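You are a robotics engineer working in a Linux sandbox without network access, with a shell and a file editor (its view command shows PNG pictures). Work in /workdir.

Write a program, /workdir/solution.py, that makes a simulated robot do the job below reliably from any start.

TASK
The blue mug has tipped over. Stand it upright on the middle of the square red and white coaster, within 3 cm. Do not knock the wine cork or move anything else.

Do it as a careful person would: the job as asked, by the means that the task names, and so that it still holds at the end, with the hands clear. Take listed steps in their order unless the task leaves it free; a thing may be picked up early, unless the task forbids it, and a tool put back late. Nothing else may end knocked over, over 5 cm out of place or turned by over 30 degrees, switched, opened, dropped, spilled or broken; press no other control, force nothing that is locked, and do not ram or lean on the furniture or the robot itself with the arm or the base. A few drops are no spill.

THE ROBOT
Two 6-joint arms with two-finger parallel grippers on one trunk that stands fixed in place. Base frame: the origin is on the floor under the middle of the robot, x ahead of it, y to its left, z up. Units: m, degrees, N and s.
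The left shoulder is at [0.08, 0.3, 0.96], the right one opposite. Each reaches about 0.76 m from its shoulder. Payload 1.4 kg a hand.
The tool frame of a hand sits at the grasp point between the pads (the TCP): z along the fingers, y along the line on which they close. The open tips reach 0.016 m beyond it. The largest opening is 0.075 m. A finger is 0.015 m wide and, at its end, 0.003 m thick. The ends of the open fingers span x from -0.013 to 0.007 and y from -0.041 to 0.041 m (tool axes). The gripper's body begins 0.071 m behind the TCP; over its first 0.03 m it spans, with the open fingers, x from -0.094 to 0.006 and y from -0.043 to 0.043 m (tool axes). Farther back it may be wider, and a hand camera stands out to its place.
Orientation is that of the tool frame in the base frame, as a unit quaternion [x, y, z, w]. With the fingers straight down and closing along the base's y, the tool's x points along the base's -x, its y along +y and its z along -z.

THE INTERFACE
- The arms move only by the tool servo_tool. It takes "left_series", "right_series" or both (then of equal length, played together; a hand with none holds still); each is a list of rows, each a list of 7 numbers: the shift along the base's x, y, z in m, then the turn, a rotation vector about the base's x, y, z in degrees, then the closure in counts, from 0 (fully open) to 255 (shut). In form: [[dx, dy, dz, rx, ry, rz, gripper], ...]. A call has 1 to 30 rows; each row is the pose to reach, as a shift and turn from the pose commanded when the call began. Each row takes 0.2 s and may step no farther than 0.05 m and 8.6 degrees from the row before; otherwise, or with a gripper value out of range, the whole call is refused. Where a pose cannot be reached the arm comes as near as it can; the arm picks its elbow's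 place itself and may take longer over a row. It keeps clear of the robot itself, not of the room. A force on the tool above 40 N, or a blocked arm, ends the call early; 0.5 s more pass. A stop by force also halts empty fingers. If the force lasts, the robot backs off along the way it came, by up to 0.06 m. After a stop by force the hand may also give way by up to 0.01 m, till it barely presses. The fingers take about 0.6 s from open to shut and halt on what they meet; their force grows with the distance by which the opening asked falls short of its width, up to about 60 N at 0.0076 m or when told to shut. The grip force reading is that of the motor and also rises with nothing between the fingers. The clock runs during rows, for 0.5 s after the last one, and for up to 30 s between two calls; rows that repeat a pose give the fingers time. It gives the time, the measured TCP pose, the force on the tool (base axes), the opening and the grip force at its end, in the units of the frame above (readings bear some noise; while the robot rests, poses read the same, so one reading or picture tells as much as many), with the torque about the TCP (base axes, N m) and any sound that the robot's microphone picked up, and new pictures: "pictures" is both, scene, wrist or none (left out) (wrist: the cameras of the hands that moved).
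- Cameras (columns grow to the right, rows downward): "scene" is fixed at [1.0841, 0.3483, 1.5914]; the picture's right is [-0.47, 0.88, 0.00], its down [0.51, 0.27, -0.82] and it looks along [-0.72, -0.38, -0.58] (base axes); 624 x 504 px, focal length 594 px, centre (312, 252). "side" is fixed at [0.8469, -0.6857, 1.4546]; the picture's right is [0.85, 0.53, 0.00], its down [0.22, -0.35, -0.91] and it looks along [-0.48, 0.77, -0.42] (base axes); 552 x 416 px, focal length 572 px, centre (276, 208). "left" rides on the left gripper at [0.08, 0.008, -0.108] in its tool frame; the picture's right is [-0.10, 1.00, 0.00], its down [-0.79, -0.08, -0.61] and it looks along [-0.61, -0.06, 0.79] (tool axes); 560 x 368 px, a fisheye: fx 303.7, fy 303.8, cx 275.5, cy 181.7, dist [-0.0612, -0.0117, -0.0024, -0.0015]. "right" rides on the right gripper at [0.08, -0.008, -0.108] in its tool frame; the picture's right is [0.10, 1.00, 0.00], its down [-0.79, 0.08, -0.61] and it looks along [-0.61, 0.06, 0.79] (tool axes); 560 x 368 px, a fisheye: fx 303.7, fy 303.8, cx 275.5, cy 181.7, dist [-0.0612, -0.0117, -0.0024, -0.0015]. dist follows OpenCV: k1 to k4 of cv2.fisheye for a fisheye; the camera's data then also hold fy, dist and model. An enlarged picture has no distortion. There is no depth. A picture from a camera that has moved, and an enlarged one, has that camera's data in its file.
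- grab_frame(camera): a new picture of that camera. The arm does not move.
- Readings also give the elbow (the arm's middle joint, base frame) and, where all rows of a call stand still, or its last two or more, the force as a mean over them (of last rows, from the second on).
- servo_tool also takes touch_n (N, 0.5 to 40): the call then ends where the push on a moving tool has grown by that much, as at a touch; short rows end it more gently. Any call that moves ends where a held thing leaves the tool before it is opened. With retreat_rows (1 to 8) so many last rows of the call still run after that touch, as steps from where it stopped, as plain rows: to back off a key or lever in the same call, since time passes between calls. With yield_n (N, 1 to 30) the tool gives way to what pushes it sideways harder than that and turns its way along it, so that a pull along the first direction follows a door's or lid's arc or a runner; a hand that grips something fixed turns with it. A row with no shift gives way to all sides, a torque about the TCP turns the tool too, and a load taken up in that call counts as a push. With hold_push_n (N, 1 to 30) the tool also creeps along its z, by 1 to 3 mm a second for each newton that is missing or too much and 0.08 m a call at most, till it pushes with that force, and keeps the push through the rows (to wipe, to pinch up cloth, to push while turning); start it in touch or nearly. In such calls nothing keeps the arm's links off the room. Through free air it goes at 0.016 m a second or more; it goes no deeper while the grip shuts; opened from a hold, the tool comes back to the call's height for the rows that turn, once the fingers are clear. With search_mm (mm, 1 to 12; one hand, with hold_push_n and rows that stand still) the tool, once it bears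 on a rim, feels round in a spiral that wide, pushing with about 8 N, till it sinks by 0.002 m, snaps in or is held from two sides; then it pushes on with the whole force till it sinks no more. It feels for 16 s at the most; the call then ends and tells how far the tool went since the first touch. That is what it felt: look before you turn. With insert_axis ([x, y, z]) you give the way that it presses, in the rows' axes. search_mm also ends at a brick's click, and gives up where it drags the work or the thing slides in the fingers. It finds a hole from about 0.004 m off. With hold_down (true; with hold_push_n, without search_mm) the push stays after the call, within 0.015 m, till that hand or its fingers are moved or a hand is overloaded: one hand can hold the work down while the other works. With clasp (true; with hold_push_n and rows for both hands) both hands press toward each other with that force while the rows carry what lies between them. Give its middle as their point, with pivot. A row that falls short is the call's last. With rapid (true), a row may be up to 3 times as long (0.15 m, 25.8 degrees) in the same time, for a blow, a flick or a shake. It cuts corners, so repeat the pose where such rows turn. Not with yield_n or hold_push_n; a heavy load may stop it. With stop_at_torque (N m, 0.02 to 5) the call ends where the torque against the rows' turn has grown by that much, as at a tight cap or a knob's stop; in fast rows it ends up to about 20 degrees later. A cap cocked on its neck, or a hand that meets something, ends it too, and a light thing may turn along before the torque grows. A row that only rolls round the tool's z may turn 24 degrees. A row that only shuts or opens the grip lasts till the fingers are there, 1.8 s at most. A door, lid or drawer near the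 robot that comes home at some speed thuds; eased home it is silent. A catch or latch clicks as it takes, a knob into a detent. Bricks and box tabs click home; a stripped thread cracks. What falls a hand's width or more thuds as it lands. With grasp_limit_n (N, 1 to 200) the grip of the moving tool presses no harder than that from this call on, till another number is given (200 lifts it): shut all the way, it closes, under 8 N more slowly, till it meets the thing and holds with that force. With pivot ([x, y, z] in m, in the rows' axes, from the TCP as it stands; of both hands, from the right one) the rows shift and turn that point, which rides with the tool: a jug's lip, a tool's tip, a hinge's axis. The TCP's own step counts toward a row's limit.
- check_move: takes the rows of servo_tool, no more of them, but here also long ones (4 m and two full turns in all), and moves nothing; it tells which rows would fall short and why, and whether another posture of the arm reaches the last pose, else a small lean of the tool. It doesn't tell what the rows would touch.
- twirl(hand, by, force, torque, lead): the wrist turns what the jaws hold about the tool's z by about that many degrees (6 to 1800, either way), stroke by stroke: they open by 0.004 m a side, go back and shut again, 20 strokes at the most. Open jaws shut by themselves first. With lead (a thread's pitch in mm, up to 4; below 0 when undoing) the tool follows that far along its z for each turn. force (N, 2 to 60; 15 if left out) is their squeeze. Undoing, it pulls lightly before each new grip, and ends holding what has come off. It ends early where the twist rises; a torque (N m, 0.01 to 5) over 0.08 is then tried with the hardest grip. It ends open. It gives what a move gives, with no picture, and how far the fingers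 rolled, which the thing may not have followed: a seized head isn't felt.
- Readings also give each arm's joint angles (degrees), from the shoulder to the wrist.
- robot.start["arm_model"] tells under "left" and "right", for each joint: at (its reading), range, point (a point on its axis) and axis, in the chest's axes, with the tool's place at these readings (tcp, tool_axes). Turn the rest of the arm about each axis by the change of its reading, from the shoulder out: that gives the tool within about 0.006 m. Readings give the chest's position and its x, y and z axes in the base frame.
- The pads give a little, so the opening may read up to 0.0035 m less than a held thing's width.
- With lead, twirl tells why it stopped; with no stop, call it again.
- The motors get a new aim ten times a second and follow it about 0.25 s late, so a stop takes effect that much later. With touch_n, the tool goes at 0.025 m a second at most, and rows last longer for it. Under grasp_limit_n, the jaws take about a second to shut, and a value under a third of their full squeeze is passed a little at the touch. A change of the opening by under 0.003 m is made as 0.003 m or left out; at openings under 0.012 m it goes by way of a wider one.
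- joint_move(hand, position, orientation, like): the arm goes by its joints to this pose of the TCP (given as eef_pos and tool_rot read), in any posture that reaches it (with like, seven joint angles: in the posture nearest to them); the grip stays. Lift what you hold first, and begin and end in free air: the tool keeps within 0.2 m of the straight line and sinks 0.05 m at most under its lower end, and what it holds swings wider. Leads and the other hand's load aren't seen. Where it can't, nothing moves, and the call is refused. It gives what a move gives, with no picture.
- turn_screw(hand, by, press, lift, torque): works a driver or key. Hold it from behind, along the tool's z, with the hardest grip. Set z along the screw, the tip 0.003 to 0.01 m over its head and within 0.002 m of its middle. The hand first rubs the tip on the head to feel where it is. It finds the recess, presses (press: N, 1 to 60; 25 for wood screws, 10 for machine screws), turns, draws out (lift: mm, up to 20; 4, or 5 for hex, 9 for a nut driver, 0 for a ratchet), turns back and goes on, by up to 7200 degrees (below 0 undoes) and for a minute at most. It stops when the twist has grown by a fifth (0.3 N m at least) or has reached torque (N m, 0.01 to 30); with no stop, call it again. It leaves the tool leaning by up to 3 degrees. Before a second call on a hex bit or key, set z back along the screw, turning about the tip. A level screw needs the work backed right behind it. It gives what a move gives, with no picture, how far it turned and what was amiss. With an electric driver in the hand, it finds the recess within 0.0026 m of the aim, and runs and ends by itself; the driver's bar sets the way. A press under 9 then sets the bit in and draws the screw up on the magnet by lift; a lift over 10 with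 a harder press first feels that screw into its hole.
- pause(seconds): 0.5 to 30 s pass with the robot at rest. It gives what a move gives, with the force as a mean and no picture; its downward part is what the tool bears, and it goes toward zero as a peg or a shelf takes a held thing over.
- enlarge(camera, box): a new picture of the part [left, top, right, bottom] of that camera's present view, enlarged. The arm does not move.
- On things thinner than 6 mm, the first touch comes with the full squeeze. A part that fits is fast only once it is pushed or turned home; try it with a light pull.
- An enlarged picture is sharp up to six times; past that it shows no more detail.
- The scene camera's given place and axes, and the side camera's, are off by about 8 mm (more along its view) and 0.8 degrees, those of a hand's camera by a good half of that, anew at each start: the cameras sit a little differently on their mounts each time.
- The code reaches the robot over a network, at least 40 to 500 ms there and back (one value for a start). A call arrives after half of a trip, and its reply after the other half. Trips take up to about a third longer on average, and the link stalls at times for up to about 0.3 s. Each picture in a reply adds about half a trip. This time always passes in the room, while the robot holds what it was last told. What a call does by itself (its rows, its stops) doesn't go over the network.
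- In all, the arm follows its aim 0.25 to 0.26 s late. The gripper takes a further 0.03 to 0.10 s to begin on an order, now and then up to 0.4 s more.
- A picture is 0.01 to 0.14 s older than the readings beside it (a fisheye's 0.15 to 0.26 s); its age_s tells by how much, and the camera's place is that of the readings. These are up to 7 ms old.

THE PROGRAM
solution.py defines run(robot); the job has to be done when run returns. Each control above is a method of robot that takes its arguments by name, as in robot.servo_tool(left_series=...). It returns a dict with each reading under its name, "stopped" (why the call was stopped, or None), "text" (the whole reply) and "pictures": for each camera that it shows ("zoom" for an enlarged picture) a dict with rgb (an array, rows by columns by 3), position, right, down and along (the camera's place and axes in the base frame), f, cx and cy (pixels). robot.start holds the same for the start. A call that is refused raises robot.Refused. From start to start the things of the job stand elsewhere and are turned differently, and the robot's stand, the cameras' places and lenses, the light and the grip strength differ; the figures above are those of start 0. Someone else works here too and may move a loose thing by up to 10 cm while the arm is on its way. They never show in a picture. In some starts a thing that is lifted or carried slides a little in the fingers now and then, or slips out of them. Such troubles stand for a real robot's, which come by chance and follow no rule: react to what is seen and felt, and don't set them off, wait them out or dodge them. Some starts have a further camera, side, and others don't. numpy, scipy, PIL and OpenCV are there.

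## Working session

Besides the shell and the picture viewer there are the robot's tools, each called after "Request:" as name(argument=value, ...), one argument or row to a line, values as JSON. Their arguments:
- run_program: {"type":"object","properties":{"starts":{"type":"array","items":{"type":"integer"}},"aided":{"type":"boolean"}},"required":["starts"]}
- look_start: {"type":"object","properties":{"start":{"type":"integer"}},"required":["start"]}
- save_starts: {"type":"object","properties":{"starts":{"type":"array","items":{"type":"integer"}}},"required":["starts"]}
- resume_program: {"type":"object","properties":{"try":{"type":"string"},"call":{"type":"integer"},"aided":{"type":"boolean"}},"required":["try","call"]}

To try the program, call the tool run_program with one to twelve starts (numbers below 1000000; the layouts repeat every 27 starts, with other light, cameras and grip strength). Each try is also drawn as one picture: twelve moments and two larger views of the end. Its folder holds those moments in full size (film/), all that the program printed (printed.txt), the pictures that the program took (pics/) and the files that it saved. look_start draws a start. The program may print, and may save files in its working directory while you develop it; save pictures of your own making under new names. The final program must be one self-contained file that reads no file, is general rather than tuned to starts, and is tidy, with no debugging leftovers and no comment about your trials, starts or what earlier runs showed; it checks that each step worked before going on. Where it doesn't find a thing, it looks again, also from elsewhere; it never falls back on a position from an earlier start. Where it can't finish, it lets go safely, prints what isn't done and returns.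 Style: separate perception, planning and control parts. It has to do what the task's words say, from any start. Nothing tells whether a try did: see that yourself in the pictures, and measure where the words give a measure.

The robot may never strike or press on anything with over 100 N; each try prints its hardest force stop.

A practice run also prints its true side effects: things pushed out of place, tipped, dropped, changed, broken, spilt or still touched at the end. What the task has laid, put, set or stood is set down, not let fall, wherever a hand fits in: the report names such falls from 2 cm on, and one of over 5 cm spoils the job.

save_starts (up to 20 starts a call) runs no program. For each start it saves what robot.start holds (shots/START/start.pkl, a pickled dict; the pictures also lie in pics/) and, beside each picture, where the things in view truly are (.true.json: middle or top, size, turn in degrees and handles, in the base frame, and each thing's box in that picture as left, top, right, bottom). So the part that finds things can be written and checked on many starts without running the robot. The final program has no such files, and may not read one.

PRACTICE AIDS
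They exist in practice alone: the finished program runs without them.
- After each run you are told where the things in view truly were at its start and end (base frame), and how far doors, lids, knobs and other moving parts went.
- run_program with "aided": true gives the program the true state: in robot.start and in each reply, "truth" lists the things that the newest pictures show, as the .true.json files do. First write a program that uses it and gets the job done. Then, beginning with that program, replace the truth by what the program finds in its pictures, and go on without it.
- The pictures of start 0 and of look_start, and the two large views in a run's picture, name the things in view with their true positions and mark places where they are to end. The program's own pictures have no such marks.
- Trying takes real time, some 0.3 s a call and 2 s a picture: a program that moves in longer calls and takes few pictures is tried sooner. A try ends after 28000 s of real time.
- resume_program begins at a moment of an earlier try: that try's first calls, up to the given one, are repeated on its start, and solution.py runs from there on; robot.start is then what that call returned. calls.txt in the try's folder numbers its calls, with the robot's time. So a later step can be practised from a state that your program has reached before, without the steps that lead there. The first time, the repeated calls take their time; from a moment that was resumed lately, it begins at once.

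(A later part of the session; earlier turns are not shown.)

```bash
cd /workdir && cat parts/3_planning.py parts/4_control.py
```

```text
# ======================================================================
# Planning
# ======================================================================

PINCH_DEPTH = 0.026
ENTRY_OPENING, RELEASE_OPENING = 0.048, 0.036
CARRY_HEIGHT = 0.028
LOOKOUTS = np.radians([[-38, -8, -8, 68, 0, 0], [-10, -8, -8, 72, 0, 0],
                       [-55, 10, -25, 75, 0, 0], [15, 0, -10, 75, 0, 0]])


@dataclass
class Pinch:
    """A hold on the rim: by which arm, the tool's pose in the mug's frame, and where to."""
    hand: str
    grip: np.ndarray
    cost: float
    reaches_goal: bool


def rim_grip(angle, lean, side):
    """The tool's pose in the mug's frame for a pinch at this angle round the rim.

    The tool leans about its closing line; the wedge of the finger is centred
    where it crosses the rim.
    """
    outward = np.array([np.cos(angle), np.sin(angle), 0])
    across = np.cross(side * outward, -UP)
    z = -UP * np.cos(lean) - across * np.sin(lean)
    x = np.cross(side * outward, z)
    tip = 0.016 * z
    slopes = np.tan(lean), np.tan(lean - np.radians(40))
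    crossing = tip @ across + PINCH_DEPTH * np.mean(slopes) + 0.0033 * np.sin(lean) * (slopes[0] - slopes[1])
    p = outward * (MUG_RADIUS - 0.004) - across * crossing + UP * (MUG_HEIGHT - PINCH_DEPTH - tip[2])
    return pose(np.column_stack([x, side * outward, z]), p)


def approach_poses(mug, grip):
    """The tool's poses on the way in: for a first look, before the mouth, and at the pinch."""
    pinch, axis = mug @ grip, mug[:3, 2]
    return np.stack([shifted(pinch, axis * (PINCH_DEPTH + 0.04) + UP * 0.03 * (1 - axis[2])),
                     shifted(pinch, axis * (PINCH_DEPTH + 0.012)), pinch], -3)


def room(middles, radii, posts):
    """Least distance from balls to upright cylinders (x, y, radius, top)."""
    least = np.full(middles.shape[:-2], 1.0)
    for x, y, radius, top in posts:
        out, over = np.hypot(middles[..., 0] - x, middles[..., 1] - y) - radius, middles[..., 2] - top
        distance = np.hypot(np.maximum(out, 0), np.maximum(over, 0)) + np.minimum(np.maximum(out, over), 0)
        least = np.minimum(least, (distance - radii).min(-1))
    return least


def tightness(value, least, ample):
    """0 where a margin is ample, 1 where it is down to the least, endless below that."""
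    return np.where(value < least, np.inf, (np.maximum(ample - value, 0) / (ample - least)) ** 2)


def posture_cost(kin, q, opening, posts, ample=0.06):
    middles, radii = kin.balls(q, opening)
    return (tightness(kin.margin(q), np.radians(4), np.radians(18))
            + tightness((middles[..., 2] - radii).min(-1) - COUNTER, 0.008, 0.03)
            + 3 * tightness(room(middles, radii, posts), 0.008, ample))


def tool_cost(kin, tools, opening, posts):
    q, spare = kin.inverse(tools)
    return posture_cost(kin, q, opening, posts) + tightness(spare, 0.006, 0.05)


def holding_cost(kin, mugs, grip, posts):
    load = room(apply(mugs, MUG_BALLS[:, :3]), MUG_BALLS[:, 3], posts)
    return tool_cost(kin, mugs @ grip, 0.008, posts) + 3 * tightness(load, 0.004, 0.05)


def mug_posts(mug):
    """The mug as an obstacle."""
    balls = apply(mug, MUG_BALLS[:, :3])
    top = balls[:, 2].max()
    axis = apply(mug, np.outer([0.01, 0.0475, 0.085], UP))
    return [(x, y, MUG_RADIUS, top) for x, y, _ in axis] + [(x, y, 0.005, z + 0.005) for x, y, z in balls[-6:]]


def standing(kin, grip, spot, swings):
    """Upright mug poses at a spot, the tool swung by these angles from pointing away from its arm."""
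    away = np.arctan2(spot[1] - kin.base[1], spot[0] - kin.base[0])
    yaw = away + np.asarray(swings) - np.arctan2(grip[1, 2], grip[0, 2])
    return pose(turn(2, yaw), [spot[0], spot[1], COUNTER])


def best_stand(kin, grip, spot, posts):
    """The easiest way for this grip to stand the mug at a spot, and its cost."""
    swings = np.radians(np.arange(-100, 101, 10))
    mugs = standing(kin, grip, spot, swings)
    low = holding_cost(kin, mugs, grip, posts)
    high = tool_cost(kin, shifted(mugs @ grip, UP * (PINCH_DEPTH + 0.02)), RELEASE_OPENING, posts)
    cost = np.maximum(low, high) + 0.1 * swings ** 2
    return mugs[np.argmin(cost)], cost.min()


def plan_pinch(kins, mug, goal, posts):
    """The best rim pinch of either arm, or None if the rim is out of reach."""
    lying = mug_tilt(mug) > np.radians(45)
    top = np.arctan2(mug[2, 1], mug[2, 0]) if lying else 0.0
    options = [(offset, lean, side) for offset in np.radians(np.arange(-180, 180, 15))
               for lean in np.radians([0, 10, 20, 30, 40, 45, 50, 55, 60]) for side in (1, -1)
               if np.cos(top + offset) < np.cos(np.radians(50))]
    grips = np.array([rim_grip(top + offset, lean, side) for offset, lean, side in options])
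    offsets, leans, _ = np.array(options).T
    awkward = ((leans - np.radians(30)) / np.radians(35)) ** 2 + lying * 0.6 * offsets ** 2
    found = []
    for hand, kin in kins.items():
        costs = tool_cost(kin, approach_poses(mug, grips), ENTRY_OPENING, posts).max(-1) + awkward
        for i in np.argsort(costs)[:40]:
            if np.isfinite(costs[i]):
                stand = best_stand(kin, grips[i], goal, posts)[1]
                found.append(Pinch(hand, grips[i], costs[i] + min(stand, 20.0), np.isfinite(stand)))
    return min(found, key=lambda pinch: pinch.cost, default=None)


def plan_transit(kin, start, end, opening, posts):
    """A joint path for the empty hand: straight, or bowed round what is in the way."""
    s = np.linspace(0, 1, 41)[:, None]
    bows = np.random.default_rng(0).normal(size=(400, 2, 6)) * np.radians([10, 16, 14, 18, 12, 12])
    bows *= np.linspace(0, 1.5, len(bows))[:, None, None]
    paths = (start + s * (end - start)
             + bows[:, :1] * np.sin(np.pi * s) + 0.5 * bows[:, 1:] * np.sin(2 * np.pi * s))
    cost = posture_cost(kin, paths, opening, posts, ample=0.09)
    cost[:, :3] = np.minimum(cost[:, :3], 10.0)
    total = cost.mean(1) + 0.3 * np.abs(np.diff(paths, axis=1)).sum((1, 2)) / 6
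    return paths[np.argmin(total)] if np.isfinite(total.min()) else None


def carry_path(start, end, bow, height):
    """Mug poses from start to end, low over the counter and bowed to one side."""
    s = np.linspace(0, 1, 25)
    A, B = (pose(T[:3, :3], mug_middle(T)) for T in (start, end))
    aside = np.cross(UP, unit(B[:3, 3] - A[:3, 3] + [1e-6, 0, 0]))
    mugs = shifted(between(A, B, s), np.outer(bow * np.sin(np.pi * s), aside))
    mugs = shifted(mugs, -mugs[:, :3, 2] * MUG_HEIGHT / 2)
    return at_height(mugs, CARRY_HEIGHT + (height - CARRY_HEIGHT) * np.minimum(1, 3 * np.sin(np.pi * s)))


def path_cost(kin, mugs, grip, posts):
    cost = holding_cost(kin, mugs, grip, posts)
    cost[:3] = np.minimum(cost[:3], 10.0)
    jump = np.abs(np.diff(kin.inverse(mugs @ grip)[0], axis=0)).max()
    toward_edge = min(mugs[0, 0, 3], mugs[-1, 0, 3]) - mugs[:, 0, 3].min()
    return (cost.max() + cost.mean()) / 2 + 20 * toward_edge if jump < np.radians(25) else np.inf


def plan_carry(kin, grip, mug, end, posts):
    """The mug's poses on the best way to hover at end, or None."""
    ways = [(carry_path(mug, end, bow, height), 3 * abs(bow) + 30 * (height - CARRY_HEIGHT))
            for bow in (0, -0.03, 0.03, -0.06, 0.06, -0.1, 0.1) for height in (CARRY_HEIGHT, 0.07)]
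    costs = [path_cost(kin, mugs, grip, posts) + extra for mugs, extra in ways]
    return ways[np.argmin(costs)][0] if np.isfinite(min(costs)) else None


def plan_righting(kin, grip, mug, goal, posts):
    """The mug's poses as it is turned upright over a free spot near by, or None."""
    best, least = None, np.inf
    for offset in np.vstack([circle(radius, 0, 12) for radius in (0.03, 0.06, 0.09, 0.12, 0.16)]):
        spot = (mug_middle(mug) + offset)[:2]
        end, cost = best_stand(kin, grip, spot, posts)
        if cost < least:
            mugs = carry_path(mug, end, 0, CARRY_HEIGHT)
            cost += path_cost(kin, mugs, grip, posts) + 4 * np.linalg.norm(offset) - 3 * min(offset[0], 0)
            cost += 0.3 * (np.linalg.norm(spot - goal) < 0.1)
            if cost < least:
                best, least = mugs, cost
    return best
# ======================================================================
# Control
# ======================================================================

class Arm:
    """Drives one arm along joint paths, making up for its friction and its sag."""
    DEAD_BAND = np.radians([0.15, 0.5, 0.5, 0.35, 0.25, 0.3])
    ROW_TIME, ROW_TURN = 0.2, np.radians(6.0)

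    def __init__(self, robot, hand):
        self.robot, self.hand = robot, hand
        self.kin = Kinematics(robot.start, hand)
        self.reply = robot.start
        self.closure = 0
        self.rebase()

    @property
    def tool(self):
        R = Rotation.from_quat(self.reply[self.hand + "_tool_rot"]).as_matrix()
        return pose(R, self.reply[self.hand + "_eef_pos"])

    @property
    def q(self):
        return self.kin.inverse(self.tool)[0]

    @property
    def opening(self):
        return self.reply[self.hand + "_opening"]

    @property
    def squeeze(self):
        return self.reply[self.hand + "_gripper_force"]

    def rebase(self):
        """Take the arm's present place for the one that is commanded."""
        self.aim = self.kin.forward(self.q)
        self.drag = np.zeros(6)

    def send(self, aims, **options):
        """One call through these commanded poses; False if it was stopped."""
        rows = [[float(v) for v in (*(T[:3, 3] - self.aim[:3, 3]),
                                    *np.degrees(to_rotvec(T[:3, :3] @ self.aim[:3, :3].T)))]
                + [self.closure] for T in aims]
        self.reply = self.robot.servo_tool(**{self.hand + "_series": rows}, pictures="none", **options)
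        self.aim = aims[-1]
        if self.reply["stopped"]:
            self.rebase()
        return not self.reply["stopped"]

    def rows_to(self, start, end, speed):
        distance, angle = gap(start, end)
        count = int(np.ceil(max(distance / (speed * self.ROW_TIME), angle / self.ROW_TURN, 1e-6)))
        return list(between(start, end, np.arange(1, count + 1) / count))

    def pace(self, path, speed):
        """The joint path cut into steps of one row each."""
        tools = self.kin.forward(path)
        steps = np.array([gap(A, B) for A, B in zip(tools, tools[1:])])
        rows = np.maximum(steps[:, 0] / (speed * self.ROW_TIME), steps[:, 1] / self.ROW_TURN)
        rows = np.maximum(rows, np.abs(np.diff(path, axis=0)).max(1) / self.ROW_TURN) / 0.8
        clock = np.concatenate([[0], np.cumsum(rows + 1e-6)])
        ticks = np.linspace(0, clock[-1], int(np.ceil(clock[-1])) + 1)[1:]
        return np.column_stack([np.interp(ticks, clock, joint) for joint in path.T])

    def follow(self, path, speed, stride=20):
        """Follow a joint path, measuring the sag anew after each stride of rows."""
        steps = self.pace(np.vstack([self.q, path]), speed)
        for part in np.array_split(steps, int(np.ceil(len(steps) / stride))):
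            last = self.q
            sag = self.kin.inverse(self.aim)[0] - last - self.drag
            aims = [self.aim]
            for q in part:
                self.drag = np.clip(self.drag + 2 * (q - last), -self.DEAD_BAND, self.DEAD_BAND)
                command = np.clip(q + sag + self.drag, self.kin.low + 0.02, self.kin.high - 0.02)
                aims += self.rows_to(aims[-1], self.kin.forward(command), min(1.5 * speed, 0.24))
                last = q
            for first in range(1, len(aims), 30):
                if not self.send(aims[first:first + 30]):
                    return False
        return True

    def move_line(self, target, speed, tolerance=None, tries=3):
        """Move the tool straight to a pose; with a tolerance, correct what is left over."""
        for _ in range(tries):
            line = between(self.tool, target, np.linspace(0, 1, 9)[1:])
            if not self.follow(self.kin.inverse(line)[0], speed):
                return False
            distance, angle = gap(self.tool, target)
            if tolerance is None or (distance < tolerance and angle < np.radians(2.5)):
                break
        return True

    def set_opening(self, opening, rows=4, **options):
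        self.closure = int(round(255 * (1 - opening / MAX_OPENING)))
        return self.send([self.aim] * rows, **options)

    def lower_until_borne(self, expected):
        """Lower the tool in short steps until it stops following; True if it did."""
        top, sent, step = self.tool[2, 3], 0.0, 0.008
        if not self.move_line(shifted(self.tool, -UP * max(expected - 0.012, 0.004)), 0.04):
            return False
        top = self.tool[2, 3]
        while top - self.tool[2, 3] < 0.045:
            if not self.send(self.rows_to(self.aim, shifted(self.aim, -UP * step), 0.025)):
                return False
            sent += step
            if sent - (top - self.tool[2, 3]) > 0.011:
                return True
        return False
```

```bash
cd /workdir && cat solution.py dev.py spy.py montage.py; ls runs shots | head -80
```

```text
import sys; sys.path.insert(0,'/workdir')
from spy import *
S=load('0134')
def run(robot):
    robot=Spy(robot)
    try: job(robot)
    finally: robot.save()
def job(robot):
    arms={h:S.Arm(robot,h) for h in S.HANDS};kins={h:a.kin for h,a in arms.items()}
    o=np.array(robot.T['wooden board']['centre'][:2])-[0.57,-0.37]
    W=lambda:(true_mug(robot.T['mug']),np.array(robot.T['coaster']['centre'][:2]),true_posts(robot.T,o))
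    def rep(tag,a,target=None):
        M=W()[0];G=np.linalg.inv(M)@a.tool
        print(tag,robot.n,'err',None if target is None else ((a.tool[:3,3]-target[:3,3])*1000).round(),'open',a.opening,a.squeeze,'mug',M[:2,3].round(3),'h',(S.mug_height(M)*1000).round(),'tilt',np.degrees(S.mug_tilt(M)).round(),'G',(G[:3,3]*1000).round(),'dG',np.degrees(S.to_rotvec(G[:3,:3]@p.grip[:3,:3].T)).round(),'Fz',a.reply[a.hand+'_contact_force'][2])
    a=arms['left'];a.move_line(S.shifted(a.tool,S.UP*0.08),0.12)
    M,goal,posts=W()
    a.follow(S.plan_transit(a.kin,a.q,S.LOOKOUTS[1],0.075,posts),0.15)
    for attempt in range(5):
        M,goal,posts=W();p=S.plan_pinch(kins,M,goal,posts)
        if p is None or p.hand!='left':print('NO PLAN',p,M);return
        a.closure=92;A=S.approach_poses(M,p.grip)
        a.follow(S.plan_transit(a.kin,a.q,a.kin.inverse(A[0])[0],0.048,posts+S.mug_posts(M)),0.15);rep('look',a,A[0])
        if S.gap(W()[0],M)[0]>0.01:continue
        a.move_line(A[1],0.06,0.003);rep('near',a,A[1])
        if S.gap(W()[0],M)[0]>0.01:a.move_line(A[0],0.06);continue
        a.move_line(A[2],0.04,0.003);rep('in',a,A[2])
        a.set_opening(0,5);rep('shut',a)
        t=S.shifted(a.tool,S.UP*0.03)
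        def carry():
            if not a.move_line(t,0.06,0.005):return False
            rep('lift',a,t)
            M,goal,posts=W();G=np.linalg.inv(M)@a.tool
            r=S.plan_righting(a.kin,G,M,goal,posts)
            for part in np.array_split(r,3):
                if not a.follow(a.kin.inverse(part@G)[0],0.08):return False
                rep('turn',a,part[-1]@G)
            for i in range(3):
                M,goal,posts=W();G=np.linalg.inv(M)@a.tool
                e,c=S.best_stand(a.kin,G,goal,posts);ca=S.plan_carry(a.kin,G,M,e,posts)
                if not a.follow(a.kin.inverse(ca@G)[0],0.08,10):return False
                rep('over',a,ca[-1]@G);M,goal,posts=W()
                if np.linalg.norm(M[:2,3]-goal)<0.006 and S.mug_tilt(M)<0.05:break
            ok=a.lower_until_borne(S.mug_height(M));rep('down %s'%ok,a);return True
        ok=carry()
        a.set_opening(0.036);rep('open',a)
        if ok: a.move_line(S.shifted(a.tool,S.UP*0.06),0.06)
        else: a.move_line(S.shifted(a.tool,S.UP*0.04-a.tool[:3,2]*0.05),0.06)
        rep('up',a);M,goal,posts=W()
        a.follow(S.plan_transit(a.kin,a.q,S.LOOKOUTS[1],0.075,posts+S.mug_posts(M)),0.15)
        M,goal,posts=W();print('RESULT',(M[:2,3]-goal).round(3),np.degrees(S.mug_tilt(M)).round())
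        if np.linalg.norm(M[:2,3]-goal)<0.015 and S.mug_tilt(M)<0.05:return
"""development helpers"""
import json,glob,pickle,sys,os
import numpy as np
np.set_printoptions(precision=4,suppress=True,linewidth=170)
def load(parts):
    g={}
    import types
    m=types.ModuleType('sol');sys.modules['sol']=m
    for f in sorted(glob.glob('/workdir/parts/*.py')):
        if os.path.basename(f)[0] in parts: exec(compile(open(f).read(),f,'exec'),m.__dict__)
    return m
def truth(s):
    T={}
    for f in glob.glob(f'/workdir/shots/{s}/pics/*.true.json'):
        for t in json.load(open(f))['things']: T[t['name']]=t
    return T
def start(s): return pickle.load(open(f'/workdir/shots/{s}/start.pkl','rb'))
def true_mug(t):
    from scipy.optimize import least_squares
    from scipy.spatial.transform import Rotation as Rot
    c=np.array(t['centre']);h=np.array(t['handles'][0])-c;best=None
    def res(e):
        R=Rot.from_euler('ZYX',e).as_matrix()
        return np.r_[(R@[0.0538,0,0.008]-h)/0.0007,(np.degrees(np.arccos(np.clip(R[2,2],-1,1)))-t['tilt'])/0.4,np.degrees(e[0]-np.radians(t['yaw']))/0.4,(np.abs(R[2])@[0.116,0.078,0.095]-t['foot_top_z'][1]+t['foot_top_z'][0])/0.001]
    p=-np.arcsin(np.clip(h[2]/0.0544,-1,1))
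    for r in(1,-1):
        o=least_squares(res,[np.radians(t['yaw']),p*.9,r*np.radians(max(t['tilt'],1))*.9])
        if best is None or o.cost<best.cost:best=o
    R=Rot.from_euler('ZYX',best.x).as_matrix();T=np.eye(4);T[:3,:3]=R;T[:3,3]=c-R@[0.019,0,0.0475];return T
def true_posts(T,o=None):
    if o is None:o=np.array(T['wooden board']['centre'][:2])-[0.57,-0.37]
    c=T['wine cork']['centre']
    return [(0.754+o[0],0.07+o[1],0.038,1.12),(0.754+o[0],0.07+o[1],0.016,1.2),(c[0],c[1],0.011,0.938)]
from dev import *
class Spy:
    """wraps the robot and logs the truth at every call"""
    def __init__(s,robot,keep=False,hide_side=False):
        s.r=robot;s.start=robot.start;s.Refused=robot.Refused;s.T={};s.log=[];s.n=0;s.keep=keep;s.note(robot.start,'start',{})
        if hide_side: s.start=dict(robot.start,pictures={k:v for k,v in robot.start['pictures'].items() if k!='side'})
    def note(s,r,name,kw):
        for t in r.get('truth',[]):
            if t['name'] in('mug','coaster','wine cork','red wine bottle','lemon','wooden spoon'):
                o=s.T.get(t['name'])
                if o and np.linalg.norm(np.array(o['centre'])-t['centre'])>0.004 and (t['name']!='mug' or s.open>0.02):
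                    print('   !! MOVED',t['name'],o['centre'],o['yaw'],o['tilt'],'->',t['centre'],t['yaw'],t['tilt'],'call',s.n,'tcp',r.get('left_eef_pos'))
            s.T[t['name']]=t
        s.open=min(r.get('left_opening',getattr(s,'open',1)),r.get('right_opening',1))
        if r.get('stopped'):print('   !! STOPPED call',s.n,r['stopped'],'|',[l for l in r['text'].split('\n') if 'sound' in l or 'heard' in l])
        s.log.append((s.n,name,kw,{k:v for k,v in r.items() if k!='text' and (s.keep or k!='pictures')},dict(s.T)))
    def __getattr__(s,name):
        def f(**kw):
            r=getattr(s.r,name)(**kw);s.n+=1;s.note(r,name,kw);return r
        return f
    def save(s): pickle.dump(s.log,open('log.pkl','wb'))
import sys,pickle,numpy as np,cv2
from PIL import Image
def mont(ims,cols,out,scale=1.0,labels=None):
    h=max(i.shape[0] for i in ims);w=max(i.shape[1] for i in ims)
    rows=(len(ims)+cols-1)//cols
    M=np.zeros((rows*h,cols*w,3),np.uint8)
    for k,i in enumerate(ims):
        i=np.ascontiguousarray(i).copy()
        if labels: cv2.putText(i,str(labels[k]),(5,22),cv2.FONT_HERSHEY_SIMPLEX,0.7,(255,255,0),2)
        M[k//cols*h:k//cols*h+i.shape[0],k%cols*w:k%cols*w+i.shape[1]]=i
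    if scale!=1: M=cv2.resize(M,None,fx=scale,fy=scale,interpolation=cv2.INTER_AREA)
    Image.fromarray(M).save(out)
if __name__=='__main__':
    cam=sys.argv[1];st=[int(a) for a in sys.argv[3:]]
    ims=[]
    for s in st:
        p=pickle.load(open(f'shots/{s}/start.pkl','rb'))['pictures']
        ims.append(p[cam]['rgb'] if cam in p else np.zeros((100,100,3),np.uint8))
    mont(ims,3,sys.argv[2],1.0,st)
runs:
003_start1
004_start7
005_start3
006_start101
006_start102
006_start103
006_start104
007_start0
007_start2
007_start4
007_start5
007_start6
007_start8

shots:
0
1
10
11
12
13
14
15
16
17
18
19
2
20
21
22
23
24
25
26
27
28
29
3
30
31
32
33
34
35
36
37
38
39
4
5
6
7
8
9
```

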